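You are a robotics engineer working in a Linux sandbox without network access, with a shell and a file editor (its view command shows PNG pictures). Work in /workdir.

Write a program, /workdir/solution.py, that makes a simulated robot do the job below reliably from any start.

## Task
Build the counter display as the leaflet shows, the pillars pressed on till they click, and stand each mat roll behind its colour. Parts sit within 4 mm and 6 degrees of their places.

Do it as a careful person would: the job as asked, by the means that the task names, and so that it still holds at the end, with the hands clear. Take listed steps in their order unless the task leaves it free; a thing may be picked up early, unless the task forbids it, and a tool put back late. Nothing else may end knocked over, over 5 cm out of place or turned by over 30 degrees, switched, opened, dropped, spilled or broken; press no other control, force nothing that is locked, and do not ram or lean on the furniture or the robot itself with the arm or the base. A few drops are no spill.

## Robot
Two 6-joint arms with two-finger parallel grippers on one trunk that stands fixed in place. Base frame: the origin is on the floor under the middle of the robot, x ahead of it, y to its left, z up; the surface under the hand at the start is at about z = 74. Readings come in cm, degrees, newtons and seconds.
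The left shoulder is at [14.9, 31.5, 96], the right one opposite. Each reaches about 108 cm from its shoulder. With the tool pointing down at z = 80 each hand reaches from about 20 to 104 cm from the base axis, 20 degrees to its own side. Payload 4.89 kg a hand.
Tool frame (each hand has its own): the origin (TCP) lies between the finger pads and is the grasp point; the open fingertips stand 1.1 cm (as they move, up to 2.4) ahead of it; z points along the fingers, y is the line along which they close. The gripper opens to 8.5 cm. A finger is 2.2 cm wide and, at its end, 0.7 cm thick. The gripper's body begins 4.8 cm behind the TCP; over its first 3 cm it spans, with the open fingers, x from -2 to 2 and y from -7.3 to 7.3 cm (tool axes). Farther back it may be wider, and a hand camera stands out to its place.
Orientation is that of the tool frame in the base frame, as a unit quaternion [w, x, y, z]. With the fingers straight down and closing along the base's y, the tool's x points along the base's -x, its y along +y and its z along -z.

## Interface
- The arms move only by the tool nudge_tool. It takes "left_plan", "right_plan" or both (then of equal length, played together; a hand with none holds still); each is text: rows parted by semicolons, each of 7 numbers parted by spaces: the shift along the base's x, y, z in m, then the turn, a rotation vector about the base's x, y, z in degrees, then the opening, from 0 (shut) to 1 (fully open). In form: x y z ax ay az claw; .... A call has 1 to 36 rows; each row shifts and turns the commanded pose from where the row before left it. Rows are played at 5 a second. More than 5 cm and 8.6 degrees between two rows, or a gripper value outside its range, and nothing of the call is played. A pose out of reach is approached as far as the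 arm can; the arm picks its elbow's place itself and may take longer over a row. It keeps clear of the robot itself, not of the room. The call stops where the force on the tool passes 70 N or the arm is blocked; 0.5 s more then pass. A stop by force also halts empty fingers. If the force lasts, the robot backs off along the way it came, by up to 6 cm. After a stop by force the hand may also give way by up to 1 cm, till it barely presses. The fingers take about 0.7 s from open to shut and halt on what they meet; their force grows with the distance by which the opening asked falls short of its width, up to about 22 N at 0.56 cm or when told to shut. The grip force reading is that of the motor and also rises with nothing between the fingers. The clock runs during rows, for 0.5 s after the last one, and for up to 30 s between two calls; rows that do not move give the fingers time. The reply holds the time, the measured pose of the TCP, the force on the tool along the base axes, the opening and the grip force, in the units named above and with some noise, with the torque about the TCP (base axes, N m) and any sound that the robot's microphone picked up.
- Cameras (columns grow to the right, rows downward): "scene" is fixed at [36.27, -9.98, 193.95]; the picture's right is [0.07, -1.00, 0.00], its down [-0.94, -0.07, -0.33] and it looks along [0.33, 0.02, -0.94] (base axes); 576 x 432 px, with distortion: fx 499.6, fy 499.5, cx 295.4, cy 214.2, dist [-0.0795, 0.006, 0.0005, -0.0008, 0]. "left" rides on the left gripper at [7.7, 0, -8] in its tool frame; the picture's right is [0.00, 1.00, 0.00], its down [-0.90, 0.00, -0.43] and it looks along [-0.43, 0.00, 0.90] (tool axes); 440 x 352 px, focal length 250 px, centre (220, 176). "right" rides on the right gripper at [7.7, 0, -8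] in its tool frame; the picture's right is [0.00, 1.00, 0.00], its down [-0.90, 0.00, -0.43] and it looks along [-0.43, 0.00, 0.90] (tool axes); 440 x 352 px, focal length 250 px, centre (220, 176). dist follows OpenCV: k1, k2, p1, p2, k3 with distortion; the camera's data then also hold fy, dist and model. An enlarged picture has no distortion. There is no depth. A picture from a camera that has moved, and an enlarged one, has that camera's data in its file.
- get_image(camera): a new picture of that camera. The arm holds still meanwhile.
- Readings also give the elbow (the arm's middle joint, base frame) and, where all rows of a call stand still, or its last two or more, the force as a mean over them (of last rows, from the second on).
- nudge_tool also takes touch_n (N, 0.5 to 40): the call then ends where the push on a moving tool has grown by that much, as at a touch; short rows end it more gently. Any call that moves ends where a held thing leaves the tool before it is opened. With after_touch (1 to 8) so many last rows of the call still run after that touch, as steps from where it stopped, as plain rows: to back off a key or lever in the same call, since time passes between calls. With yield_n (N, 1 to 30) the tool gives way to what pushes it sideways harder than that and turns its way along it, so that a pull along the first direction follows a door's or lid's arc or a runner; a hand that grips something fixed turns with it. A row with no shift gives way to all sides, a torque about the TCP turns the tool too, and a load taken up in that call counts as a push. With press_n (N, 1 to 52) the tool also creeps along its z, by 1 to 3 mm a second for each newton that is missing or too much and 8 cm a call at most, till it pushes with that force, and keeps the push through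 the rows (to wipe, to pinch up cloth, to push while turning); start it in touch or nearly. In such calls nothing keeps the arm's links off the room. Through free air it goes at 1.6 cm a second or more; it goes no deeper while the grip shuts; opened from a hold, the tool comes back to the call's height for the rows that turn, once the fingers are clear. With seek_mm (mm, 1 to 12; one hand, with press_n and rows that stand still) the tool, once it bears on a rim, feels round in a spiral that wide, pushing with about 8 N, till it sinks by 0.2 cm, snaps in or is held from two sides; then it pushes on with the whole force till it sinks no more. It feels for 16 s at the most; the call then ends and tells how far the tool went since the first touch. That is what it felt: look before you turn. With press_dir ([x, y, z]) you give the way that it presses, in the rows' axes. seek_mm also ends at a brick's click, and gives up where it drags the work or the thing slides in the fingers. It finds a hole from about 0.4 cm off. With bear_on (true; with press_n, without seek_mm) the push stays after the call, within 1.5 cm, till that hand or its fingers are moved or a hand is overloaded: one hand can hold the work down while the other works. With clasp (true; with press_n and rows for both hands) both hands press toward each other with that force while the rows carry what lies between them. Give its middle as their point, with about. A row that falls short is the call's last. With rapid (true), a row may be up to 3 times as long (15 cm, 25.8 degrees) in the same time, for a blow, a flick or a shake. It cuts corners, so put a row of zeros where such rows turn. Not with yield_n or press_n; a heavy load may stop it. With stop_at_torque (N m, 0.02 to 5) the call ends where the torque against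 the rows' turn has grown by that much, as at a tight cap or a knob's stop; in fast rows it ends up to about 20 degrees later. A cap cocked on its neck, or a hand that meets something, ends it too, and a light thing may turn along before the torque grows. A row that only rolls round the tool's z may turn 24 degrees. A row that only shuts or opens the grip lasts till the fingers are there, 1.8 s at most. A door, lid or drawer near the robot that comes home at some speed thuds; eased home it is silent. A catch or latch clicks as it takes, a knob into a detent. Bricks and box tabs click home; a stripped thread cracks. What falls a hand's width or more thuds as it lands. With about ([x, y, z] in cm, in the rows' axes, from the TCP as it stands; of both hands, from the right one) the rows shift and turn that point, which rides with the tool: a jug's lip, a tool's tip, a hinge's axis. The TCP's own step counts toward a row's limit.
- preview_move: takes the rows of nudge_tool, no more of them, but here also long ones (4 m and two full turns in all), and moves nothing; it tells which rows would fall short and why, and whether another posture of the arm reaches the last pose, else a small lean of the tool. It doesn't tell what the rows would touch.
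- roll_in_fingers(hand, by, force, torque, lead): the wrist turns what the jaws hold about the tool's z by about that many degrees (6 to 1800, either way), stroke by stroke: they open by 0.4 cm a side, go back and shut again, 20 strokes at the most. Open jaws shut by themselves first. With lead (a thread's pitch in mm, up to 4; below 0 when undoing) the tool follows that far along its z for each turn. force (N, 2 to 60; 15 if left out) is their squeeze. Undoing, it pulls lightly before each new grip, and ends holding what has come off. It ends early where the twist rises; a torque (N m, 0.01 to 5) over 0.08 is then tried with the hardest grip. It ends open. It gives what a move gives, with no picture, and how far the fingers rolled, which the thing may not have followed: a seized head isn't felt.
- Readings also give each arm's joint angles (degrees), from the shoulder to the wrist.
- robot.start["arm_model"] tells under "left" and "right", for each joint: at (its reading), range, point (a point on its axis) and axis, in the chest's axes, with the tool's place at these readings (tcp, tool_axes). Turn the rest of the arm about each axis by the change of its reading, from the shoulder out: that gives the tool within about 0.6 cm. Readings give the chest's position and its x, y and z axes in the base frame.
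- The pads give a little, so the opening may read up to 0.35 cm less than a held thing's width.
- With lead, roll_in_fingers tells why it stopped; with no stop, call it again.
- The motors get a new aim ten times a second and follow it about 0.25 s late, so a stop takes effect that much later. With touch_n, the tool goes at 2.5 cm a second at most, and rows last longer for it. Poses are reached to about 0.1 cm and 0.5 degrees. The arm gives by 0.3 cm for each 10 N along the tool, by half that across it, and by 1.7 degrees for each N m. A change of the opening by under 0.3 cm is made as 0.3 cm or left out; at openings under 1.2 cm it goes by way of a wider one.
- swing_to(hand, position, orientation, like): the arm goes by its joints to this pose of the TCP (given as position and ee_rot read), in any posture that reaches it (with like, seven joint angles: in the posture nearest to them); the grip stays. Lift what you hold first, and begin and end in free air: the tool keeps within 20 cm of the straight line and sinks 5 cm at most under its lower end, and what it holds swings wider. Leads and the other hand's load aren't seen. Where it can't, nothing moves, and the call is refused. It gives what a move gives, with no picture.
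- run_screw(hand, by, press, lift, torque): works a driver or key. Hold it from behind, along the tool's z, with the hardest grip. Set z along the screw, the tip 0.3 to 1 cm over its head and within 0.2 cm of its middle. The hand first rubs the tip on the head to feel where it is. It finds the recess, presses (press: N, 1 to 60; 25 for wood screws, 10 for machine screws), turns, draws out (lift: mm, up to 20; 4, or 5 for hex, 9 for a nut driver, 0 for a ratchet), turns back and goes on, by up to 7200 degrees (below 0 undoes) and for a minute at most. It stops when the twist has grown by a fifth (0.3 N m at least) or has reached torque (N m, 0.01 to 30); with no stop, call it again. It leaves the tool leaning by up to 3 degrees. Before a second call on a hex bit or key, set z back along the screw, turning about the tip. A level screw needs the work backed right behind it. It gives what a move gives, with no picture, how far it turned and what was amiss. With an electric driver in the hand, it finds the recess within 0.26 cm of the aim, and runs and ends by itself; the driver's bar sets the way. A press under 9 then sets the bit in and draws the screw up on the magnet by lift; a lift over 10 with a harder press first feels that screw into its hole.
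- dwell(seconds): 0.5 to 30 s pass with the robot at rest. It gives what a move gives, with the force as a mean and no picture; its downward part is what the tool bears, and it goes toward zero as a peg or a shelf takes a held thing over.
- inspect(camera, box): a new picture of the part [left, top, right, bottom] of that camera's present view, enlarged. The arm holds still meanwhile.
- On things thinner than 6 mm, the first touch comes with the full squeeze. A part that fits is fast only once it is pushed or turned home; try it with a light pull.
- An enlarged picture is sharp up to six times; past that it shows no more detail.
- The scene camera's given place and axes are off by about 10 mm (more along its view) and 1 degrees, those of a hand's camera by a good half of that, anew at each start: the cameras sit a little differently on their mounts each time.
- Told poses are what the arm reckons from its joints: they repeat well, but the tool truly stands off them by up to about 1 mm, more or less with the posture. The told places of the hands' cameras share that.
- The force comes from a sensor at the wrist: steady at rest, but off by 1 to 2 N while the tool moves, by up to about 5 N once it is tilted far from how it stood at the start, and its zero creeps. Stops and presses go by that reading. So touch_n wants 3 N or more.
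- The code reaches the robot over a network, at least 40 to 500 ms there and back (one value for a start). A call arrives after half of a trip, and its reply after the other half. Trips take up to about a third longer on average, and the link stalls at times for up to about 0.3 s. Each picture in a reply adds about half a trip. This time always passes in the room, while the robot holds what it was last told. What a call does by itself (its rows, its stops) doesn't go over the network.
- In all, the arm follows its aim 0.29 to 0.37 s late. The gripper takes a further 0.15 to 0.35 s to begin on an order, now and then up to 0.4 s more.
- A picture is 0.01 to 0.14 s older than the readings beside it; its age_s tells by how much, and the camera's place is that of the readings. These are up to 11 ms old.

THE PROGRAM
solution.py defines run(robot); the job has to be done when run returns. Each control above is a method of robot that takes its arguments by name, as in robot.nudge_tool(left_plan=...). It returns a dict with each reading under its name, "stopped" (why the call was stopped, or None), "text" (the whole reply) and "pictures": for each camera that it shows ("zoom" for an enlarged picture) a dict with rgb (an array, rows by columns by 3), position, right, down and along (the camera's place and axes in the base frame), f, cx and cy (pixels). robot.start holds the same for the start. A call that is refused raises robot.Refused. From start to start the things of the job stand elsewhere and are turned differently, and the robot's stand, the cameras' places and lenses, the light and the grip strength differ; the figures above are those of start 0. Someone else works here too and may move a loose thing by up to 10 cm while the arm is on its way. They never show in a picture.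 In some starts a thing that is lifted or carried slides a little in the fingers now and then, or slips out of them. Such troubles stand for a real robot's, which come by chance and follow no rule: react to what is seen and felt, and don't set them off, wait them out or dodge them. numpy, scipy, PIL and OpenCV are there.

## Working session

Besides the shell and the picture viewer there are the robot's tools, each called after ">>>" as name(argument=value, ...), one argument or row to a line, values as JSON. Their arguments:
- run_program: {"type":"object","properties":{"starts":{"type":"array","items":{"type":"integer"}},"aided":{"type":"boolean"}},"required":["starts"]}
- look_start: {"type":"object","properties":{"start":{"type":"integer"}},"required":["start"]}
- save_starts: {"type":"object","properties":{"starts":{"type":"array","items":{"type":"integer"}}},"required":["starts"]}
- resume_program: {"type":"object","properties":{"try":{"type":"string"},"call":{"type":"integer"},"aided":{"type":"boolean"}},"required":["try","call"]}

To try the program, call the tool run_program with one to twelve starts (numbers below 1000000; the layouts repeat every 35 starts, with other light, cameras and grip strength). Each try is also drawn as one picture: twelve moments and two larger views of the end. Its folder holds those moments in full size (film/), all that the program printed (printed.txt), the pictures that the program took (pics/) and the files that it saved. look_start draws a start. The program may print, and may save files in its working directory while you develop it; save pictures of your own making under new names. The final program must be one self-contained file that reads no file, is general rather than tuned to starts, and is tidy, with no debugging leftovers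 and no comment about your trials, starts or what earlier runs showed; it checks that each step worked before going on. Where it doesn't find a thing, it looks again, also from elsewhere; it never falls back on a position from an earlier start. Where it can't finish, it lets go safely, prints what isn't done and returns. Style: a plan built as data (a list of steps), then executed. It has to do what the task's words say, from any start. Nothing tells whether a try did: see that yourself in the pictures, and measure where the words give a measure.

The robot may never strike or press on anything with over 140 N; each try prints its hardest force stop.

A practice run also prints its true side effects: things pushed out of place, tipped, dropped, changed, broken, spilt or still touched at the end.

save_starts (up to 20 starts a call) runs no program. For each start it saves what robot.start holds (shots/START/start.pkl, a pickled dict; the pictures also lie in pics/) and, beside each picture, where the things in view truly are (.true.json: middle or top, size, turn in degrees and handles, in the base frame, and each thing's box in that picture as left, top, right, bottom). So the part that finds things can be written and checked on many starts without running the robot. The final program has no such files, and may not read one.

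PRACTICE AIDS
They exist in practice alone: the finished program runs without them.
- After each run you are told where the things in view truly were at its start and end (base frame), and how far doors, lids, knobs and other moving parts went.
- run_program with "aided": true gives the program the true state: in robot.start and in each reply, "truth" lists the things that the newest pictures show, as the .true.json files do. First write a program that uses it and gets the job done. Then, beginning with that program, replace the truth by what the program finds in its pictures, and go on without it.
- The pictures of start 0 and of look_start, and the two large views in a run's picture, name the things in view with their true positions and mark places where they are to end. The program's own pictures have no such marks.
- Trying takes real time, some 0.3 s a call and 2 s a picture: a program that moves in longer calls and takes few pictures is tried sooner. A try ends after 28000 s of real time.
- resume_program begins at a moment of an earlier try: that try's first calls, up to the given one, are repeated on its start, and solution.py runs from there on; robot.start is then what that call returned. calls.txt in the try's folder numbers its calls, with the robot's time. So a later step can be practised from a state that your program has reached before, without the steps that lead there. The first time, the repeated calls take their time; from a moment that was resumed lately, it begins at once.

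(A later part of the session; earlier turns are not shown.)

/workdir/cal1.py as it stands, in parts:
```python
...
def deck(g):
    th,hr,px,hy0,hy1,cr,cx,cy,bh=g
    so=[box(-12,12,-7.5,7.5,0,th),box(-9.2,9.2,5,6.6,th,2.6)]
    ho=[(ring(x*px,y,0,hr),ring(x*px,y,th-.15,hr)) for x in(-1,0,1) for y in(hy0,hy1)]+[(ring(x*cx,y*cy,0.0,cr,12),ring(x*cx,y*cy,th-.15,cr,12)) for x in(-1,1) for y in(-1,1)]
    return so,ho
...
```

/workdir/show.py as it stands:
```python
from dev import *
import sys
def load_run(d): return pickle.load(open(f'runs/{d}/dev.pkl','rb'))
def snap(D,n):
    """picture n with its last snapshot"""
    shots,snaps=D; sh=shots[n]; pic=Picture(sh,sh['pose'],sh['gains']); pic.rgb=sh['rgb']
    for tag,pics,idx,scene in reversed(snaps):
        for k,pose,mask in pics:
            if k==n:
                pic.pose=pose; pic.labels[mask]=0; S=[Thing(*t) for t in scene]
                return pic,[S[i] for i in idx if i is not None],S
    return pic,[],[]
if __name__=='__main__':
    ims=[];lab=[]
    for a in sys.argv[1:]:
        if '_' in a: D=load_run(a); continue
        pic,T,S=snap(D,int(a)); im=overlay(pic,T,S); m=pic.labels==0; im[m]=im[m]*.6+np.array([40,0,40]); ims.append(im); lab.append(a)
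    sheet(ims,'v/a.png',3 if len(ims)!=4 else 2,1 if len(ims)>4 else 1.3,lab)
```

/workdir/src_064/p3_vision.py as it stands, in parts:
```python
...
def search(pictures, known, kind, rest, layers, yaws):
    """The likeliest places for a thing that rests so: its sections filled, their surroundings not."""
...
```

>>> run_program(
  starts=[1015,1016,1017,1018,1019,1020,1021,1022,1023,1024,1025,1026],
)

```text
start 1015: the program ran to its end; ended at 646 s after 263 calls; force stops 0; side effects: none; picture: runs/065_start1015/film.png
truly, at the start (base frame, cm): display base middle [83.1, -6.9, 75.5], turned 144.0 degrees; mat roll middle [73.5, 18.1, 82.1], turned 25.0 degrees; mat roll middle [65.4, 16.7, 82.1], turned 75.0 degrees; header card middle [96.4, 25.0, 83.1], turned -93.0 degrees; mat roll middle [72.1, 26.2, 82.1], turned -125.0 degrees; mat roll middle [70.2, 13.3, 82.1], turned 125.0 degrees; hole deck middle [87.0, -38.2, 75.3], turned 133.0 degrees; mat roll middle [76.9, 22.8, 82.1], turned -75.0 degrees; mat roll middle [68.8, 21.4, 82.1], turned -25.0 degrees; pillar middle [64.3, -16.5, 75.0], turned 0.0 degrees; pillar middle [64.4, -20.5, 77.5], turned -96.0 degrees; pillar middle [67.8, -29.6, 75.0], turned 140.0 degrees; pillar middle [60.7, -27.8, 77.5], turned -93.0 degrees; roll holder middle [71.1, 19.8, 75.6], turned -125.0 degrees
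truly, at the end (base frame, cm): display base middle [83.1, -6.9, 75.5], turned 144.0 degrees; mat roll middle [86.7, -11.7, 82.7], turned -57.0 degrees; mat roll middle [90.1, -6.9, 82.7], turned 68.0 degrees; header card middle [79.6, -11.5, 90.1], turned -36.0 degrees; mat roll middle [82.1, -8.3, 82.7], turned -41.0 degrees; mat roll middle [85.6, -3.5, 82.7], turned 118.0 degrees; hole deck middle [83.0, -6.9, 83.3], turned 144.0 degrees; mat roll middle [80.8, -0.1, 82.7], turned -96.0 degrees; mat roll middle [77.3, -4.8, 82.7], turned -46.0 degrees; pillar middle [78.1, 3.9, 79.6], turned -157.0 degrees; pillar middle [88.1, -17.6, 79.6], turned -103.0 degrees; pillar middle [71.3, -5.3, 79.6], turned -157.0 degrees; pillar middle [94.8, -8.4, 79.6], turned -84.0 degrees
The display is built.

start 1016: the program ran to its end; ended at 722 s after 265 calls; force stops 0; side effects: none; picture: runs/065_start1016/film.png
truly, at the start (base frame, cm): display base middle [85.3, -6.6, 75.5], turned -83.0 degrees; mat roll middle [86.0, 19.9, 82.1], turned 76.0 degrees; mat roll middle [82.1, 12.7, 82.1], turned 126.0 degrees; header card middle [102.0, 22.4, 83.1], turned -93.0 degrees; mat roll middle [78.8, 23.9, 82.1], turned -74.0 degrees; mat roll middle [87.6, 14.3, 82.1], turned 176.0 degrees; hole deck middle [88.1, -35.9, 75.3], turned 19.0 degrees; mat roll middle [84.4, 25.5, 82.1], turned -24.0 degrees; mat roll middle [80.5, 18.3, 82.1], turned 26.0 degrees; pillar middle [68.6, -20.8, 75.0], turned -139.0 degrees; pillar middle [66.2, -28.1, 77.5], turned -81.0 degrees; pillar middle [70.2, -30.1, 77.5], turned -71.0 degrees; pillar middle [68.9, -40.1, 77.5], turned -72.0 degrees
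truly, at the end (base frame, cm): display base middle [85.3, -6.6, 75.5], turned -83.0 degrees; mat roll middle [80.5, -1.3, 82.7], turned 38.0 degrees; mat roll middle [86.2, -0.7, 82.7], turned 103.0 degrees; header card middle [90.9, -5.9, 90.1], turned -83.0 degrees; mat roll middle [87.0, -6.4, 82.7], turned -82.0 degrees; mat roll middle [81.3, -7.2, 82.7], turned -162.0 degrees; hole deck middle [85.3, -6.7, 83.3], turned -83.0 degrees; mat roll middle [87.5, -12.2, 82.7], turned 73.0 degrees; mat roll middle [81.8, -12.8, 82.7], turned 18.0 degrees; pillar middle [80.9, -17.6, 79.6], turned 157.0 degrees; pillar middle [89.7, 4.4, 79.6], turned -59.0 degrees; pillar middle [92.3, -16.2, 79.6], turned -64.0 degrees; pillar middle [78.4, 3.0, 79.6], turned -35.0 degrees
The display is built.

start 1017: the program ran to its end; ended at 604 s after 249 calls; force stops 0; side effects: none; picture: runs/065_start1017/film.png
truly, at the start (base frame, cm): display base middle [79.9, -3.4, 75.5], turned 177.0 degrees; mat roll middle [86.6, 26.5, 82.1], turned 70.0 degrees; mat roll middle [81.8, 19.8, 82.1], turned 120.0 degrees; header card middle [104.3, 24.0, 83.1], turned -92.0 degrees; mat roll middle [79.9, 31.2, 82.1], turned -80.0 degrees; mat roll middle [87.5, 20.8, 82.1], turned 170.0 degrees; hole deck middle [91.8, -26.8, 75.3], turned 91.0 degrees; mat roll middle [85.6, 32.2, 82.1], turned -30.0 degrees; mat roll middle [80.8, 25.5, 82.1], turned 20.0 degrees; pillar middle [71.2, -17.7, 75.0], turned 129.0 degrees; pillar middle [76.4, -29.7, 77.5], turned -123.0 degrees; pillar middle [79.4, -34.6, 77.5], turned -92.0 degrees; pillar middle [66.7, -25.1, 77.5], turned -90.0 degrees; roll holder middle [83.7, 26.0, 75.6], turned -80.0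 degrees
truly, at the end (base frame, cm): display base middle [79.9, -3.4, 75.5], turned 177.0 degrees; mat roll middle [86.0, 0.5, 82.7], turned 52.0 degrees; mat roll middle [85.6, -5.2, 82.7], turned 42.0 degrees; header card middle [79.7, -9.1, 90.1], turned -3.0 degrees; mat roll middle [80.3, 0.8, 82.7], turned -98.0 degrees; mat roll middle [80.0, -4.9, 82.7], turned 152.0 degrees; hole deck middle [80.0, -3.4, 83.3], turned 177.0 degrees; mat roll middle [74.4, 1.1, 82.7], turned -78.0 degrees; mat roll middle [74.1, -4.6, 82.7], turned 2.0 degrees; pillar middle [69.3, -8.6, 79.6], turned -168.0 degrees; pillar middle [90.0, -9.6, 79.6], turned -111.0 degrees; pillar middle [69.8, 2.8, 79.6], turned -65.0 degrees; pillar middle [90.6, 1.8, 79.6], turned -63.0 degrees
The display is built.

start 1018: the program ran to its end; ended at 578 s after 263 calls; force stops 0; side effects: none; picture: runs/065_start1018/film.png
truly, at the start (base frame, cm): display base middle [82.8, -5.4, 75.5], turned 42.0 degrees; mat roll middle [75.5, 25.1, 82.1], turned 42.0 degrees; mat roll middle [68.2, 21.3, 82.1], turned 92.0 degrees; header card middle [99.6, 22.1, 83.1], turned -114.0 degrees; mat roll middle [71.7, 32.4, 82.1], turned -108.0 degrees; mat roll middle [73.7, 19.6, 82.1], turned 142.0 degrees; hole deck middle [83.9, -34.5, 75.3], turned -36.0 degrees; mat roll middle [77.2, 30.6, 82.1], turned -58.0 degrees; mat roll middle [70.0, 26.8, 82.1], turned -8.0 degrees; pillar middle [64.0, -10.4, 77.5], turned -86.0 degrees; pillar middle [63.5, -19.8, 77.5], turned -69.0 degrees; pillar middle [66.0, -29.1, 77.5], turned -64.0 degrees; pillar middle [67.0, -35.0, 77.5], turned -80.0 degrees; roll holder middle [72.7, 26.0, 75.6], turned -108.0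 degrees
truly, at the end (base frame, cm): display base middle [82.8, -5.4, 75.5], turned 42.0 degrees; mat roll middle [77.4, -8.1, 82.7], turned 39.0 degrees; mat roll middle [81.3, -12.5, 82.7], turned 79.0 degrees; header card middle [79.0, -1.3, 90.1], turned -138.0 degrees; mat roll middle [81.7, -4.1, 82.7], turned -115.0 degrees; mat roll middle [85.6, -8.6, 82.7], turned 141.0 degrees; hole deck middle [82.8, -5.4, 83.3], turned 42.0 degrees; mat roll middle [86.1, -0.2, 82.7], turned -18.0 degrees; mat roll middle [89.9, -4.8, 82.7], turned -29.0 degrees; pillar middle [94.4, -2.7, 79.6], turned -59.0 degrees; pillar middle [71.3, -8.1, 79.6], turned -72.0 degrees; pillar middle [86.8, 5.8, 79.6], turned -37.0 degrees; pillar middle [78.9, -16.6, 79.6], turned -68.0 degrees
The display is built.

start 1019: the program ran to its end; ended at 822 s after 307 calls; force stops 0; side effects: none; picture: runs/065_start1019/film.png
truly, at the start (base frame, cm): display base middle [81.2, -7.6, 75.5], turned 172.0 degrees; mat roll middle [78.9, 14.4, 82.1], turned 51.0 degrees; mat roll middle [72.2, 9.6, 82.1], turned 101.0 degrees; header card middle [96.1, 23.0, 83.1], turned -79.0 degrees; mat roll middle [74.1, 21.0, 82.1], turned -99.0 degrees; mat roll middle [77.9, 8.7, 82.1], turned 151.0 degrees; hole deck middle [83.1, -33.5, 75.3], turned 152.0 degrees; mat roll middle [79.8, 20.1, 82.1], turned -49.0 degrees; mat roll middle [73.2, 15.3, 82.1], turned 1.0 degrees; pillar middle [64.6, -22.0, 75.0], turned 55.0 degrees; pillar middle [66.0, -29.6, 77.5], turned -113.0 degrees; pillar middle [61.8, -29.6, 77.5], turned -99.0 degrees; pillar middle [62.1, -44.0, 77.5], turned -89.0 degrees; roll holder middle [76.0, 14.9, 75.6], turned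 -99.0 degrees
truly, at the end (base frame, cm): display base middle [81.2, -7.6, 75.5], turned 172.0 degrees; mat roll middle [87.4, -4.3, 82.7], turned 132.0 degrees; mat roll middle [86.6, -10.0, 82.7], turned 78.0 degrees; header card middle [80.4, -13.2, 90.1], turned -8.0 degrees; mat roll middle [81.8, -3.4, 82.7], turned -96.0 degrees; mat roll middle [80.9, -9.1, 82.7], turned 143.0 degrees; hole deck middle [81.2, -7.6, 83.3], turned 172.0 degrees; mat roll middle [76.0, -2.6, 82.7], turned -103.0 degrees; mat roll middle [75.1, -8.3, 82.7], turned -7.0 degrees; pillar middle [71.7, -0.5, 79.6], turned -52.0 degrees; pillar middle [90.7, -14.7, 79.6], turned -105.0 degrees; pillar middle [70.1, -11.8, 79.6], turned 91.0 degrees; pillar middle [92.3, -3.4, 79.6], turned -52.0 degrees
pillar 3 on its stud: the pillar has slipped out of the fingers
pillar 4 on its stud: the pillar has slipped out of the fingers
The display is built.

start 1020: the program ran to its end; ended at 717 s after 304 calls; force stops 0; side effects: none; picture: runs/065_start1020/film.png
truly, at the start (base frame, cm): display base middle [82.7, 4.9, 75.5], turned 132.0 degrees; mat roll middle [81.0, 37.3, 82.1], turned 71.0 degrees; mat roll middle [76.4, 30.6, 82.1], turned 121.0 degrees; header card middle [99.1, 34.1, 83.1], turned -110.0 degrees; mat roll middle [74.3, 42.0, 82.1], turned -79.0 degrees; mat roll middle [82.1, 31.6, 82.1], turned 171.0 degrees; hole deck middle [79.1, -31.3, 75.3], turned -82.0 degrees; mat roll middle [80.0, 43.0, 82.1], turned -29.0 degrees; mat roll middle [75.3, 36.3, 82.1], turned 21.0 degrees; pillar middle [63.4, -3.7, 75.0], turned -150.0 degrees; pillar middle [68.3, -14.4, 77.5], turned -74.0 degrees; pillar middle [64.2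, -22.7, 75.0], turned -171.0 degrees; pillar middle [61.9, -16.4, 77.5], turned -110.0 degrees; roll holder middle [78.2, 36.8, 75.6], turned -79.0 degrees; card holder middle [99.1, 34.1, 75.7], turned -110.0 degrees
truly, at the end (base frame, cm): display base middle [82.6, 4.9, 75.5], turned 132.0 degrees; mat roll middle [85.2, -0.5, 82.7], turned -171.0 degrees; mat roll middle [89.6, 3.5, 82.7], turned 43.0 degrees; header card middle [78.3, 1.1, 90.1], turned 132.0 degrees; mat roll middle [81.3, 3.8, 82.7], turned -47.0 degrees; mat roll middle [85.7, 7.9, 82.7], turned 153.0 degrees; hole deck middle [82.6, 4.9, 83.3], turned 132.0 degrees; mat roll middle [81.9, 12.2, 82.7], turned -67.0 degrees; mat roll middle [77.4, 8.1, 82.7], turned 20.0 degrees; pillar middle [85.4, -6.6, 79.6], turned 163.0 degrees; pillar middle [79.9, 16.5, 79.6], turned -62.0 degrees; pillar middle [71.4, 8.8, 79.6], turned 161.0 degrees; pillar middle [93.8, 1.0, 79.6], turned -98.0 degrees
the header card in its slot: the display is not where it was
The display is built.

start 1021: the program ran to its end; ended at 689 s after 251 calls; force stops 0; side effects: none; picture: runs/065_start1021/film.png
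truly, at the start (base frame, cm): display base middle [77.9, -10.8, 75.5], turned -168.0 degrees; mat roll middle [78.0, 11.0, 82.1], turned 35.0 degrees; mat roll middle [70.3, 8.2, 82.1], turned 85.0 degrees; header card middle [93.6, 23.4, 83.1], turned -101.0 degrees; mat roll middle [75.1, 18.7, 82.1], turned -115.0 degrees; mat roll middle [75.6, 5.8, 82.1], turned 135.0 degrees; hole deck middle [81.7, -45.1, 75.3], turned -74.0 degrees; mat roll middle [80.4, 16.3, 82.1], turned -65.0 degrees; mat roll middle [72.7, 13.4, 82.1], turned -15.0 degrees; pillar middle [62.5, -26.0, 77.5], turned -106.0 degrees; pillar middle [79.1, -25.0, 77.5], turned -78.0 degrees; pillar middle [74.7, -26.6, 77.5], turned -94.0 degrees; pillar middle [62.2, -32.1, 77.5], turned -124.0 degrees; roll holder middle [75.4, 12.2, 75.6], turned -115.0 degrees
truly, at the end (base frame, cm): display base middle [77.9, -10.8, 75.5], turned -168.0 degrees; mat roll middle [82.8, -5.5, 82.7], turned -103.0 degrees; mat roll middle [83.9, -11.1, 82.7], turned 81.0 degrees; header card middle [79.1, -16.3, 90.1], turned -168.0 degrees; mat roll middle [77.0, -6.7, 82.7], turned -133.0 degrees; mat roll middle [78.2, -12.2, 82.7], turned 117.0 degrees; hole deck middle [77.9, -10.8, 83.3], turned -168.0 degrees; mat roll middle [71.3, -7.7, 82.7], turned -83.0 degrees; mat roll middle [72.5, -13.5, 82.7], turned -33.0 degrees; pillar middle [86.9, -3.1, 79.6], turned -80.0 degrees; pillar middle [68.8, -18.4, 79.6], turned -67.0 degrees; pillar middle [89.2, -14.3, 79.6], turned -83.0 degrees; pillar middle [66.5, -7.3, 79.6], turned -112.0 degrees
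The display is built.

start 1022: the program ran to its end; ended at 553 s after 254 calls; force stops 0; side effects: none; picture: runs/065_start1022/film.png
truly, at the start (base frame, cm): display base middle [84.8, -2.2, 75.5], turned -9.0 degrees; mat roll middle [76.2, 25.1, 82.1], turned 55.0 degrees; mat roll middle [69.9, 19.9, 82.1], turned 105.0 degrees; header card middle [91.3, 23.5, 83.1], turned -123.0 degrees; mat roll middle [71.0, 31.4, 82.1], turned -95.0 degrees; mat roll middle [75.7, 19.4, 82.1], turned 155.0 degrees; hole deck middle [87.3, -34.3, 75.3], turned -81.0 degrees; mat roll middle [76.7, 30.9, 82.1], turned -45.0 degrees; mat roll middle [70.4, 25.6, 82.1], turned 5.0 degrees; pillar middle [71.9, -14.8, 77.5], turned -72.0 degrees; pillar middle [71.2, -24.9, 75.0], turned 103.0 degrees; pillar middle [66.7, -29.6, 77.5], turned -90.0 degrees; pillar middle [72.4, -32.6, 77.5], turned -102.0 degrees; roll holder middle [73.3, 25.4, 75.6], turned -95.0 degrees
truly, at the end (base frame, cm): display base middle [84.8, -2.2, 75.5], turned -9.0 degrees; mat roll middle [78.4, -5.4, 82.7], turned 31.0 degrees; mat roll middle [79.2, 0.3, 82.7], turned 66.0 degrees; header card middle [85.6, 3.4, 90.1], turned 171.0 degrees; mat roll middle [83.9, -6.3, 82.7], turned -119.0 degrees; mat roll middle [85.0, -0.6, 82.7], turned -34.0 degrees; hole deck middle [84.7, -2.2, 83.3], turned -9.0 degrees; mat roll middle [90.6, -1.4, 82.7], turned 35.0 degrees; mat roll middle [89.7, -7.4, 82.7], turned -18.0 degrees; pillar middle [75.4, 5.1, 79.6], turned -66.0 degrees; pillar middle [73.6, -6.2, 79.6], turned -159.0 degrees; pillar middle [95.9, 1.9, 79.6], turned -69.0 degrees; pillar middle [94.1, -9.4, 79.6], turned -106.0 degrees
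The display is built.

start 1023: the program ran to its end; ended at 632 s after 264 calls; force stops 0; side effects: none; picture: runs/065_start1023/film.png
truly, at the start (base frame, cm): display base middle [74.4, -6.4, 75.5], turned -2.0 degrees; mat roll middle [75.4, 20.4, 82.1], turned 32.0 degrees; mat roll middle [67.6, 18.0, 82.1], turned 82.0 degrees; header card middle [94.5, 25.2, 83.1], turned -126.0 degrees; mat roll middle [73.0, 28.2, 82.1], turned -118.0 degrees; mat roll middle [72.7, 15.3, 82.1], turned 132.0 degrees; hole deck middle [83.0, -35.9, 75.3], turned 159.0 degrees; mat roll middle [78.1, 25.5, 82.1], turned -68.0 degrees; mat roll middle [70.3, 23.1, 82.1], turned -18.0 degrees; pillar middle [77.8, -17.5, 77.5], turned -110.0 degrees; pillar middle [62.2, -24.7, 77.5], turned -94.0 degrees; pillar middle [61.6, -35.5, 77.5], turned -106.0 degrees; pillar middle [61.2, -31.1, 77.5], turned -100.0 degrees
truly, at the end (base frame, cm): display base middle [74.4, -6.4, 75.5], turned -2.0 degrees; mat roll middle [68.3, -10.4, 82.7], turned 15.0 degrees; mat roll middle [68.5, -4.5, 82.7], turned 50.0 degrees; header card middle [74.6, -0.7, 90.1], turned 178.0 degrees; mat roll middle [74.1, -10.5, 82.7], turned -147.0 degrees; mat roll middle [74.4, -4.7, 82.7], turned -20.0 degrees; hole deck middle [74.3, -6.3, 83.3], turned -2.0 degrees; mat roll middle [80.2, -4.9, 82.7], turned -55.0 degrees; mat roll middle [79.9, -10.8, 82.7], turned -35.0 degrees; pillar middle [85.0, -1.1, 79.6], turned -97.0 degrees; pillar middle [84.6, -12.4, 79.6], turned -81.0 degrees; pillar middle [63.8, -11.7, 79.6], turned -93.0 degrees; pillar middle [64.2, -0.3, 79.6], turned -73.0 degrees
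The display is built.

start 1024: the program ran to its end; ended at 683 s after 266 calls; force stops 0; side effects: none; picture: runs/065_start1024/film.png
truly, at the start (base frame, cm): display base middle [91.1, 15.3, 75.5], turned -2.0 degrees; mat roll middle [89.9, 42.2, 82.1], turned 71.0 degrees; mat roll middle [85.3, 35.4, 82.1], turned 121.0 degrees; header card middle [103.1, 37.5, 83.1], turned -91.0 degrees; mat roll middle [83.1, 46.8, 82.1], turned -79.0 degrees; mat roll middle [91.0, 36.5, 82.1], turned 171.0 degrees; hole deck middle [93.8, -13.7, 75.3], turned 112.0 degrees; mat roll middle [88.8, 47.9, 82.1], turned -29.0 degrees; mat roll middle [84.2, 41.1, 82.1], turned 21.0 degrees; pillar middle [76.8, -0.3, 75.0], turned -152.0 degrees; pillar middle [77.7, -10.6, 77.5], turned -127.0 degrees; pillar middle [77.2, -14.8, 77.5], turned -77.0 degrees; pillar middle [78.6, -25.3, 77.5], turned -66.0 degrees
truly, at the end (base frame, cm): display base middle [91.1, 15.4, 75.5], turned -2.0 degrees; mat roll middle [85.4, 17.2, 82.7], turned 8.0 degrees; mat roll middle [85.1, 11.5, 82.7], turned 103.0 degrees; header card middle [91.4, 21.1, 90.1], turned -2.0 degrees; mat roll middle [91.0, 11.2, 82.7], turned -112.0 degrees; mat roll middle [91.2, 17.0, 82.7], turned 79.0 degrees; hole deck middle [91.1, 15.4, 83.3], turned -2.0 degrees; mat roll middle [96.8, 11.0, 82.7], turned -17.0 degrees; mat roll middle [97.1, 16.8, 82.7], turned -72.0 degrees; pillar middle [80.5, 10.0, 79.6], turned 162.0 degrees; pillar middle [101.3, 9.3, 79.6], turned -68.0 degrees; pillar middle [80.9, 21.4, 79.6], turned -49.0 degrees
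The display is built.

start 1025: the program ran to its end; ended at 643 s after 261 calls; force stops 0; side effects: none; picture: runs/065_start1025/film.png
truly, at the start (base frame, cm): display base middle [85.3, -6.1, 75.5], turned 5.0 degrees; mat roll middle [77.6, 28.5, 82.1], turned 74.0 degrees; mat roll middle [73.4, 21.5, 82.1], turned 124.0 degrees; header card middle [92.9, 32.9, 83.1], turned -119.0 degrees; mat roll middle [70.5, 32.8, 82.1], turned -76.0 degrees; mat roll middle [79.0, 22.9, 82.1], turned 174.0 degrees; hole deck middle [84.9, -34.7, 75.3], turned 62.0 degrees; mat roll middle [76.2, 34.2, 82.1], turned -26.0 degrees; mat roll middle [71.9, 27.1, 82.1], turned 24.0 degrees; pillar middle [66.7, -14.5, 75.0], turned -165.0 degrees; pillar middle [61.3, -19.5, 77.5], turned -73.0 degrees; pillar middle [67.9, -26.1, 75.0], turned 134.0 degrees; pillar middle [61.6, -28.4, 77.5], turned -84.0 degrees; roll holder middle [74.8, 27.8, 75.6], turned -76.0 degrees; card holder middle [92.9, 32.9, 75.7], turned -119.0 degrees
truly, at the end (base frame, cm): display base middle [85.2, -6.1, 75.5], turned 5.0 degrees; mat roll middle [79.7, -10.9, 82.7], turned 45.0 degrees; mat roll middle [79.3, -5.0, 82.7], turned 93.0 degrees; header card middle [84.7, -0.4, 90.1], turned -175.0 degrees; mat roll middle [85.5, -10.3, 82.7], turned -116.0 degrees; mat roll middle [85.1, -4.6, 82.7], turned -106.0 degrees; hole deck middle [85.2, -6.1, 83.3], turned 5.0 degrees; mat roll middle [90.8, -4.0, 82.7], turned 51.0 degrees; mat roll middle [91.4, -9.8, 82.7], turned -32.0 degrees; pillar middle [75.4, -12.7, 79.6], turned 154.0 degrees; pillar middle [96.1, -11.0, 79.6], turned -83.0 degrees; pillar middle [74.4, -1.3, 79.6], turned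 -160.0 degrees; pillar middle [95.1, 0.4, 79.6], turned -64.0 degrees
The display is built.

start 1026: the program ran to its end; ended at 698 s after 262 calls; force stops 0; side effects: none; picture: runs/065_start1026/film.png
truly, at the start (base frame, cm): display base middle [86.7, -0.5, 75.5], turned 1.0 degrees; mat roll middle [82.2, 23.8, 82.1], turned 61.0 degrees; mat roll middle [76.6, 17.8, 82.1], turned 111.0 degrees; header card middle [102.0, 29.6, 83.1], turned -103.0 degrees; mat roll middle [76.3, 29.4, 82.1], turned -89.0 degrees; mat roll middle [82.4, 18.0, 82.1], turned 161.0 degrees; hole deck middle [94.9, -28.9, 75.3], turned 108.0 degrees; mat roll middle [82.1, 29.6, 82.1], turned -39.0 degrees; mat roll middle [76.4, 23.6, 82.1], turned 11.0 degrees; pillar middle [78.4, -15.6, 75.0], turned -178.0 degrees; pillar middle [78.5, -20.9, 77.5], turned -81.0 degrees; pillar middle [75.3, -29.5, 77.5], turned -82.0 degrees; pillar middle [76.7, -35.0, 75.0], turned -158.0 degrees; roll holder middle [79.3, 23.7, 75.6], turned -89.0 degrees
truly, at the end (base frame, cm): display base middle [86.7, -0.5, 75.5], turned 1.0 degrees; mat roll middle [80.8, 1.1, 82.7], turned 17.0 degrees; mat roll middle [80.9, -4.8, 82.7], turned 97.0 degrees; header card middle [86.6, 5.2, 90.1], turned -179.0 degrees; mat roll middle [86.8, -4.7, 82.7], turned -118.0 degrees; mat roll middle [86.7, 1.1, 82.7], turned 72.0 degrees; hole deck middle [86.7, -0.5, 83.3], turned 1.0 degrees; mat roll middle [92.5, 1.2, 82.7], turned 51.0 degrees; mat roll middle [92.5, -4.7, 82.7], turned -33.0 degrees; pillar middle [76.3, 5.1, 79.6], turned 167.0 degrees; pillar middle [97.1, 5.3, 79.6], turned -65.0 degrees; pillar middle [97.2, -6.1, 79.6], turned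 -66.0 degrees; pillar middle [76.4, -6.3, 79.6], turned -166.0 degrees
The display is built.
```

```bash
cd /workdir; cat > chk.py <<'E'
"""lines: start | base x y yaw | roll roll card(x y yaw) roll roll deck(x y yaw) roll roll | pillars"""
import sys,numpy as np
ST=[(x,y) for x in(-10.4,10.4) for y in(-5.7,5.7)]
for line in sys.stdin:
    if not line.strip(): continue
    s,b,m,p=[np.array(q.split(),float) for q in line.split('|')]
    rolls=np.r_[m[0:4],m[7:11],m[14:18]].reshape(6,2); card=m[4:7]; deck=m[11:14]; p=p.reshape(-1,2)
    def errs(yaw):
        a=np.radians(yaw); R=np.array([[np.cos(a),np.sin(a)],[-np.sin(a),np.cos(a)]]); L=lambda q:R@(q-b[:2])
        er=[min(np.linalg.norm(L(r)-(x,y)) for y in(-4.2,1.6)) for r,x in zip(rolls,(-5.8,-5.8,0,0,5.8,5.8))]
        ep=[min(np.linalg.norm(L(q)-t) for t in ST) for q in p]
        return max(ep),np.linalg.norm(L(deck[:2])),max(er),np.linalg.norm(L(card[:2])-(0,5.7))
    e=min((errs(b[2]+d) for d in np.arange(-.5,.51,.1)),key=max)
    print(int(s[0]),'mm: pillars(%d) %.1f deck %.1f rolls %.1f card %.1f'%(len(p),*(10*np.array(e))),' deg: deck %.0f card %.0f'%((deck[2]-b[2]+180)%360-180,(card[2]-b[2]+90)%180-90))
E
python3 chk.py <<'E'
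1015|83.1 -6.9 144|86.7 -11.7 90.1 -6.9 79.6 -11.5 -36 82.1 -8.3 85.6 -3.5 83.0 -6.9 144 80.8 -0.1 77.3 -4.8|78.1 3.9 88.1 -17.6 71.3 -5.3 94.8 -8.4
1016|85.3 -6.6 -83|80.5 -1.3 86.2 -0.7 90.9 -5.9 -83 87.0 -6.4 81.3 -7.2 85.3 -6.7 -83 87.5 -12.2 81.8 -12.8|80.9 -17.6 89.7 4.4 92.3 -16.2 78.4 3.0
1017|79.9 -3.4 177|86.0 0.5 85.6 -5.2 79.7 -9.1 -3 80.3 0.8 80.0 -4.9 80.0 -3.4 177 74.4 1.1 74.1 -4.6|69.3 -8.6 90.0 -9.6 69.8 2.8 90.6 1.8
1018|82.8 -5.4 42|77.4 -8.1 81.3 -12.5 79.0 -1.3 -138 81.7 -4.1 85.6 -8.6 82.8 -5.4 42 86.1 -0.2 89.9 -4.8|94.4 -2.7 71.3 -8.1 86.8 5.8 78.9 -16.6
1019|81.2 -7.6 172|87.4 -4.3 86.6 -10.0 80.4 -13.2 -8 81.8 -3.4 80.9 -9.1 81.2 -7.6 172 76.0 -2.6 75.1 -8.3|71.7 -0.5 90.7 -14.7 70.1 -11.8 92.3 -3.4
1020|82.6 4.9 132|85.2 -0.5 89.6 3.5 78.3 1.1 132 81.3 3.8 85.7 7.9 82.6 4.9 132 81.9 12.2 77.4 8.1|85.4 -6.6 79.9 16.5 71.4 8.8 93.8 1.0
1021|77.9 -10.8 -168|82.8 -5.5 83.9 -11.1 79.1 -16.3 -168 77.0 -6.7 78.2 -12.2 77.9 -10.8 -168 71.3 -7.7 72.5 -13.5|86.9 -3.1 68.8 -18.4 89.2 -14.3 66.5 -7.3
1022|84.8 -2.2 -9|78.4 -5.4 79.2 0.3 85.6 3.4 171 83.9 -6.3 85.0 -0.6 84.7 -2.2 -9 90.6 -1.4 89.7 -7.4|75.4 5.1 73.6 -6.2 95.9 1.9 94.1 -9.4
1023|74.4 -6.4 -2|68.3 -10.4 68.5 -4.5 74.6 -0.7 178 74.1 -10.5 74.4 -4.7 74.3 -6.3 -2 80.2 -4.9 79.9 -10.8|85.0 -1.1 84.6 -12.4 63.8 -11.7 64.2 -0.3
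1024|91.1 15.4 -2|85.4 17.2 85.1 11.5 91.4 21.1 -2 91.0 11.2 91.2 17.0 91.1 15.4 -2 96.8 11.0 97.1 16.8|80.5 10.0 101.3 9.3 80.9 21.4
1025|85.2 -6.1 5|79.7 -10.9 79.3 -5.0 84.7 -0.4 -175 85.5 -10.3 85.1 -4.6 85.2 -6.1 5 90.8 -4.0 91.4 -9.8|75.4 -12.7 96.1 -11.0 74.4 -1.3 95.1 0.4
1026|86.7 -0.5 1|80.8 1.1 80.9 -4.8 86.6 5.2 -179 86.8 -4.7 86.7 1.1 86.7 -0.5 1 92.5 1.2 92.5 -4.7|76.3 5.1 97.1 5.3 97.2 -6.1 76.4 -6.3
E
cat > ends.py <<'E'
import sys,glob,json,numpy as np
from PIL import Image,ImageDraw
ds=sorted(glob.glob(f'runs/{sys.argv[1]}_*')); o=Image.new('RGB',(4*330,3*300))
for k,d in enumerate(ds):
    im=Image.open(d+'/film.png').convert('RGB').crop((150,720,440,960)).resize((330,300),Image.LANCZOS) if len(sys.argv)>2 else None
    if im is None:
        f=sorted(glob.glob(d+'/film/*.png'))[-1]; im=Image.open(f).convert('RGB'); w,h=im.size
        im=im.crop((int(w*.22),int(h*.3),int(w*.72),int(h*.82))).resize((330,300),Image.LANCZOS)
    ImageDraw.Draw(im).text((4,4),d.split('start')[-1],fill='yellow'); o.paste(im,((k%4)*330,(k//4)*300))
o.save('v/a.png')
E
python3 ends.py 065
```

```text
1015 mm: pillars(4) 0.9 deck 1.0 rolls 1.7 card 1.4  deg: deck 0 card 0
1016 mm: pillars(4) 1.2 deck 1.0 rolls 1.7 card 0.7  deg: deck 0 card 0
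1017 mm: pillars(4) 0.6 deck 1.0 rolls 2.0 card 0.7  deg: deck 0 card 0
1018 mm: pillars(4) 0.7 deck 0.0 rolls 1.5 card 1.4  deg: deck 0 card 0
1019 mm: pillars(4) 0.4 deck 0.0 rolls 1.4 card 0.4  deg: deck 0 card 0
1020 mm: pillars(4) 0.9 deck 0.0 rolls 1.9 card 0.7  deg: deck 0 card 0
1021 mm: pillars(4) 0.7 deck 0.0 rolls 1.7 card 1.1  deg: deck 0 card 0
1022 mm: pillars(4) 1.6 deck 1.0 rolls 2.3 card 1.1  deg: deck 0 card 0
1023 mm: pillars(4) 1.4 deck 1.4 rolls 1.8 card 0.4  deg: deck 0 card 0
1024 mm: pillars(3) 1.2 deck 0.0 rolls 1.4 card 0.7  deg: deck 0 card 0
1025 mm: pillars(4) 1.4 deck 0.0 rolls 1.4 card 0.2  deg: deck 0 card 0
1026 mm: pillars(4) 0.5 deck 0.0 rolls 1.0 card 0.5  deg: deck 0 card 0
```

View /workdir/v/a.png

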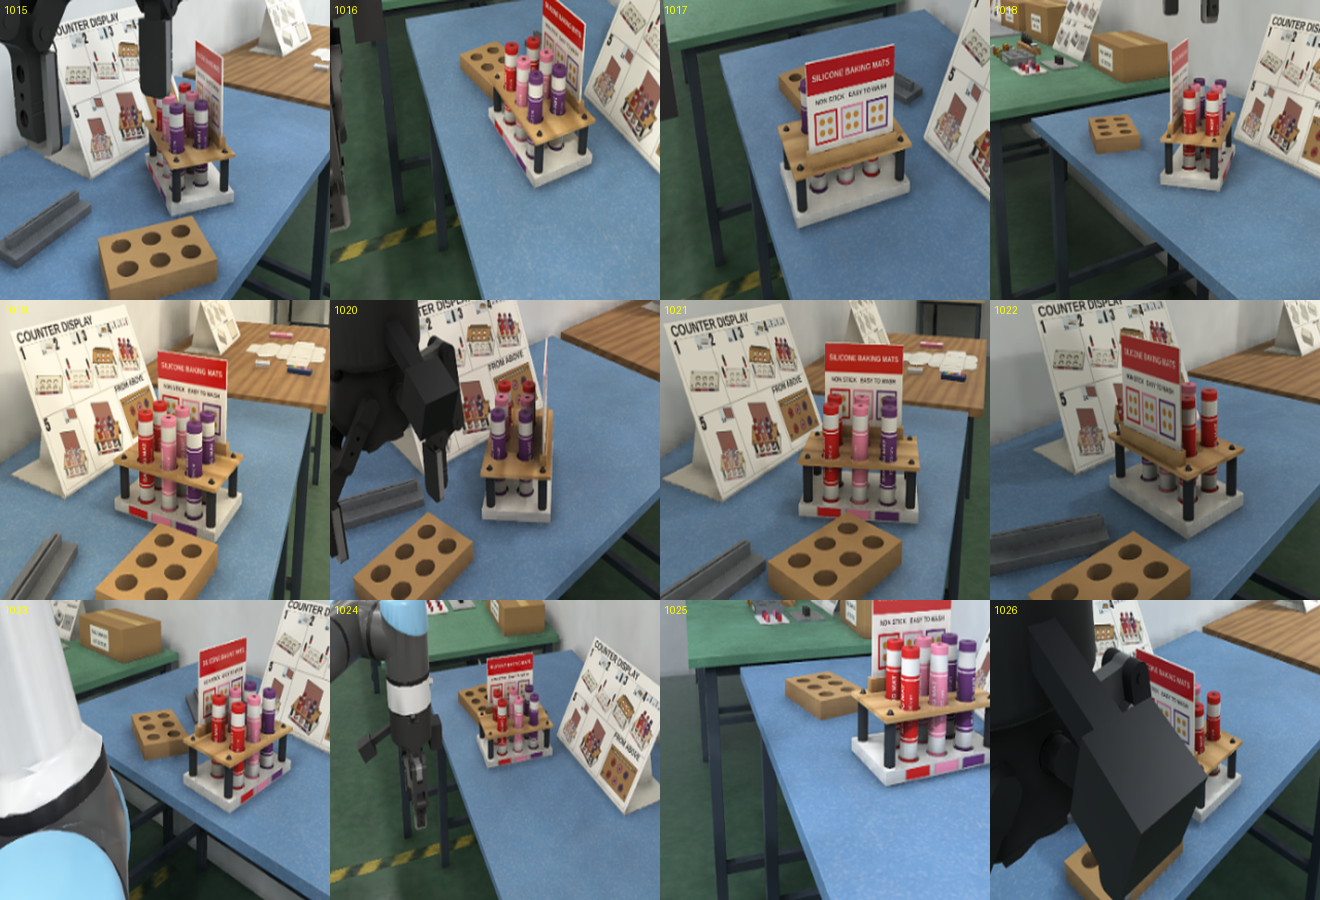

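```bash
cd /workdir; ls runs/065_start1020/pics/*.png | tail -22 | xargs -n1 basename | tr '\n' ' '; echo; ls runs/065_start1024/pics/*.png | tail -8 | xargs -n1 basename | tr '\n' ' '; python3 - <<'E'
from PIL import Image,ImageDraw
import glob
f=sorted(glob.glob('runs/065_start1020/pics/*zoom.png'))[-9:]+sorted(glob.glob('runs/065_start1024/pics/*.png'))[-6:]
o=Image.new('RGB',(5*330,3*264))
for k,n in enumerate(f):
    im=Image.open(n).convert('RGB').resize((330,264)); ImageDraw.Draw(im).text((4,4),n[-30:].replace('/pics/',' ')[6:],fill='yellow'); o.paste(im,((k%5)*330,(k//5)*264))
o.save('v/a.png')
E
```

```text
285_zoom.png 290_zoom.png 291_zoom.png 295_right.png 297_right.png 299_right.png 303_left.png 305_left.png 307_left.png 311_zoom.png 320_zoom.png 321_zoom.png 324_zoom.png 325_zoom.png 330_zoom.png 331_zoom.png 335_right.png 337_right.png 339_right.png 343_left.png 345_left.png 347_left.png 
289_zoom.png 290_zoom.png 295_right.png 297_right.png 299_right.png 302_left.png 304_left.png 307_left.png 
```

View /workdir/v/a.png

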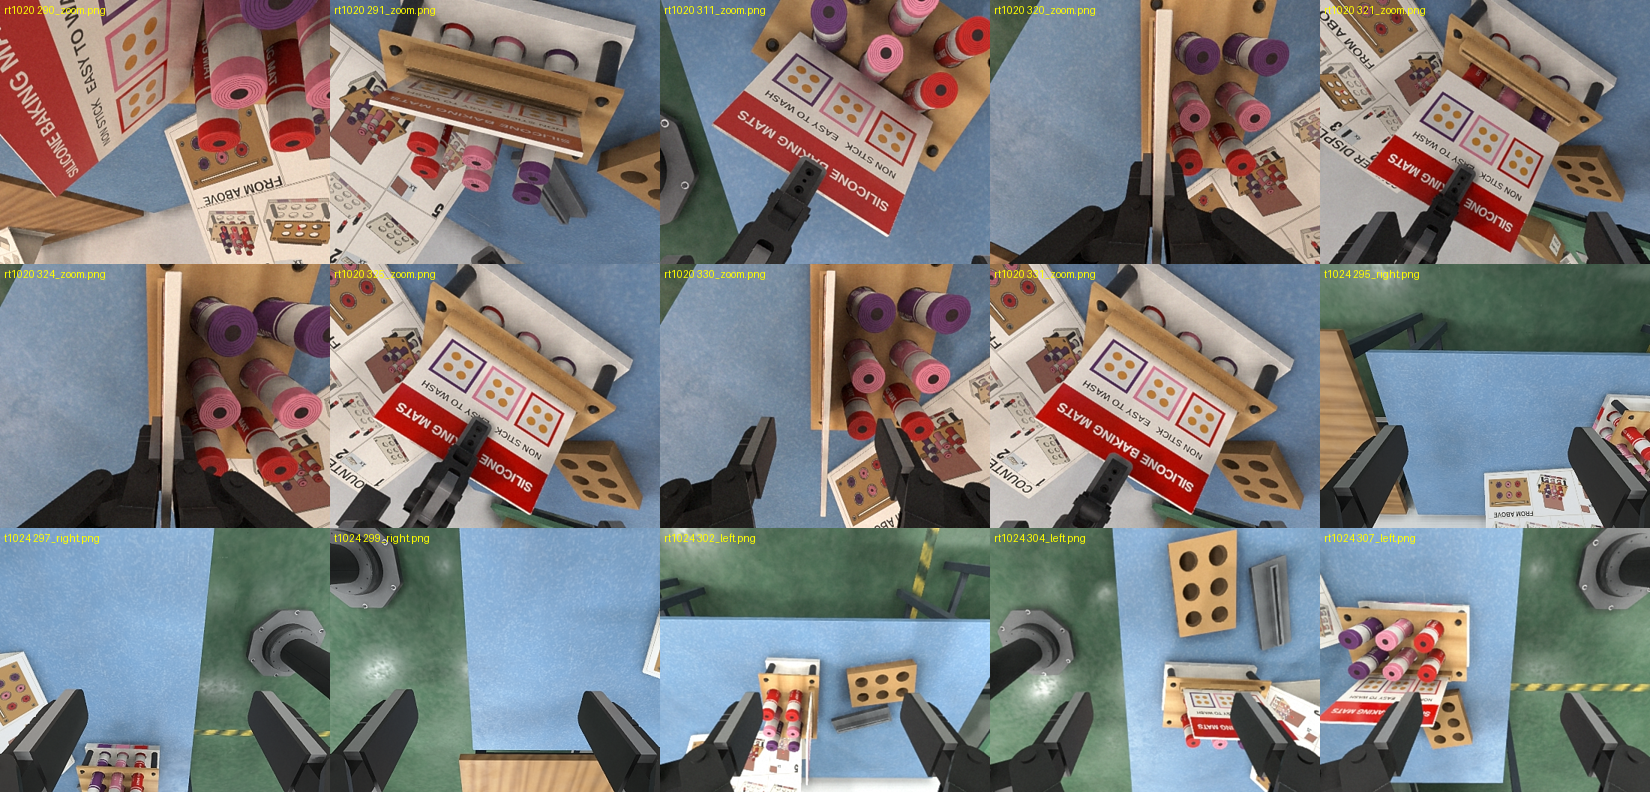

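```bash
cd /workdir; python3 - <<'E'
import glob,re,numpy as np
rows={'card':[], 'roll':[], 'deck':[]}
for f in sorted(glob.glob('runs/06[0-4]_*/log.txt')+glob.glob('runs/057_*/log.txt')):
    step=None
    for l in open(f):
        if 'STEP' in l: step='card' if 'card' in l else 'roll' if 'roll' in l else 'deck' if 'deck' in l else None
        m=re.search(r'CHECK.*carrier ([\d.]+)',l) or re.search(r'sight .*carrier .*? sup ([\d.]+) err',l)
        if m and step: rows[step].append((float(m[1]),f.split('/')[1],'CHECK' in l))
for k,v in rows.items():
    v.sort(); print(k,len(v),np.percentile([a for a,_,_ in v],[1,5,25,50]).round(2),v[:7])
E
```

```text
card 216 [0.77 0.86 0.92 0.94] [(0.65, '064_start223', True), (0.75, '064_start220', True), (0.77, '061_start198', True), (0.78, '060_start193', True), (0.79, '057_start182', True), (0.8, '057_start184', True), (0.8, '064_start228', True)]
roll 854 [0.85 0.91 0.94 0.96] [(0.8, '057_start169', False), (0.83, '060_start190', True), (0.83, '061_start196', True), (0.83, '062_start209', False), (0.84, '057_start169', False), (0.84, '060_start188', False), (0.84, '061_start196', True)]
deck 333 [0.58 0.66 0.78 0.87] [(0.54, '064_start218', True), (0.55, '064_start218', False), (0.56, '061_start198', True), (0.57, '061_start198', False), (0.6, '057_start183', False), (0.6, '060_start186', True), (0.61, '060_start186', False)]
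```

```bash
cd /workdir; tail -12 runs/064_start223/log.txt | cut -c1-200; n=$(grep "CHECK" runs/064_start223/log.txt | grep "carrier 0.65" | sed 's/.*pic \([0-9]*\).*/\1/'); m=$(grep "CHECK" runs/064_start220/log.txt | grep "carrier 0.75" | tail -1| sed 's/.*pic \([0-9]*\).*/\1/'); echo $n $m; python3 show.py 064_start223 $n $((n+1)) 064_start220 $m $((m+1))
```

```text
 556.1 #227    . l 5 None   p [96.38, 32.03, 88.52] F [-2.1, 0.2, 1.0] gap 6.0
 580.4 #235   sight True pic 56 inhand [.04 0 .04] [.01 .23 -.02] sup 0.78 carrier [.09 -.08] 0.16 sup 0.92 err [.03 0 -.05] yaw 0.3 tilt 0.1/0 | err [.04 0 0] yaw 0.5
 583.7 #238   sight True pic 58 inhand [.03 -.01 -.01] [.04 .05 0] sup 0.85 carrier [-.02 0] -0.06 sup 0.86 err [.07 .02 -.05] yaw 0.3 tilt 0.2/0 | err [.02 0 0] yaw 0.5
 589.2 #240   . l 6    p [86.18, -0.45, 95.52] F [-0.5, -0.4, 1.4] gap 0.4
 589.2 #242   sight True pic 60 inhand [.02 .01 0] [-.03 .20 .03] sup 0.96 carrier [-.03 -.03] 0.07 sup 0.88 err [.05 .06 -.03] yaw -0.3 tilt 0.3/0 | err [-.01 -.03 0] yaw 0.5
 596.1 #247   CHECK pic 62 lean [.21 -2.20] sup 0.37 carrier 0.65 err [.04 .26 0] yaw 0.5 tilt 0.0/2
 606.5 #254    CHECK pic 64 lean [.03 .29] sup 0.97 carrier 0.85 err [.03 -.05 0] yaw 0.4 tilt 0.0/0
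 606.5 #254  set_upright -> 
 656.2 #269  LOCATE True base* 0.66 pill* 0.11 pill* 0.19 pill* 0.31 pill* 0.39 deck* 0.93 red * 0.76 red * 0.75 pink* 0.74 pink* 0.77 purp* 0.75 purp* 0.67 card* 0.78 leaf 0.83 roll 0.96
 656.2 #269 free_hands -> 
 664.6 #270 FINAL card 0.09/0 deck 0.10/0 pill 0.08/0 pill 0.08/0 pill 0.13/0 pill 0.13/0 roll 0.01/0 roll 0.12/0 roll 0.16/0 roll 0.21/0 roll 0.22/0 roll 0.24/0
 664.6 #270 END real 762s cpu 114s pics 72
62 64
```

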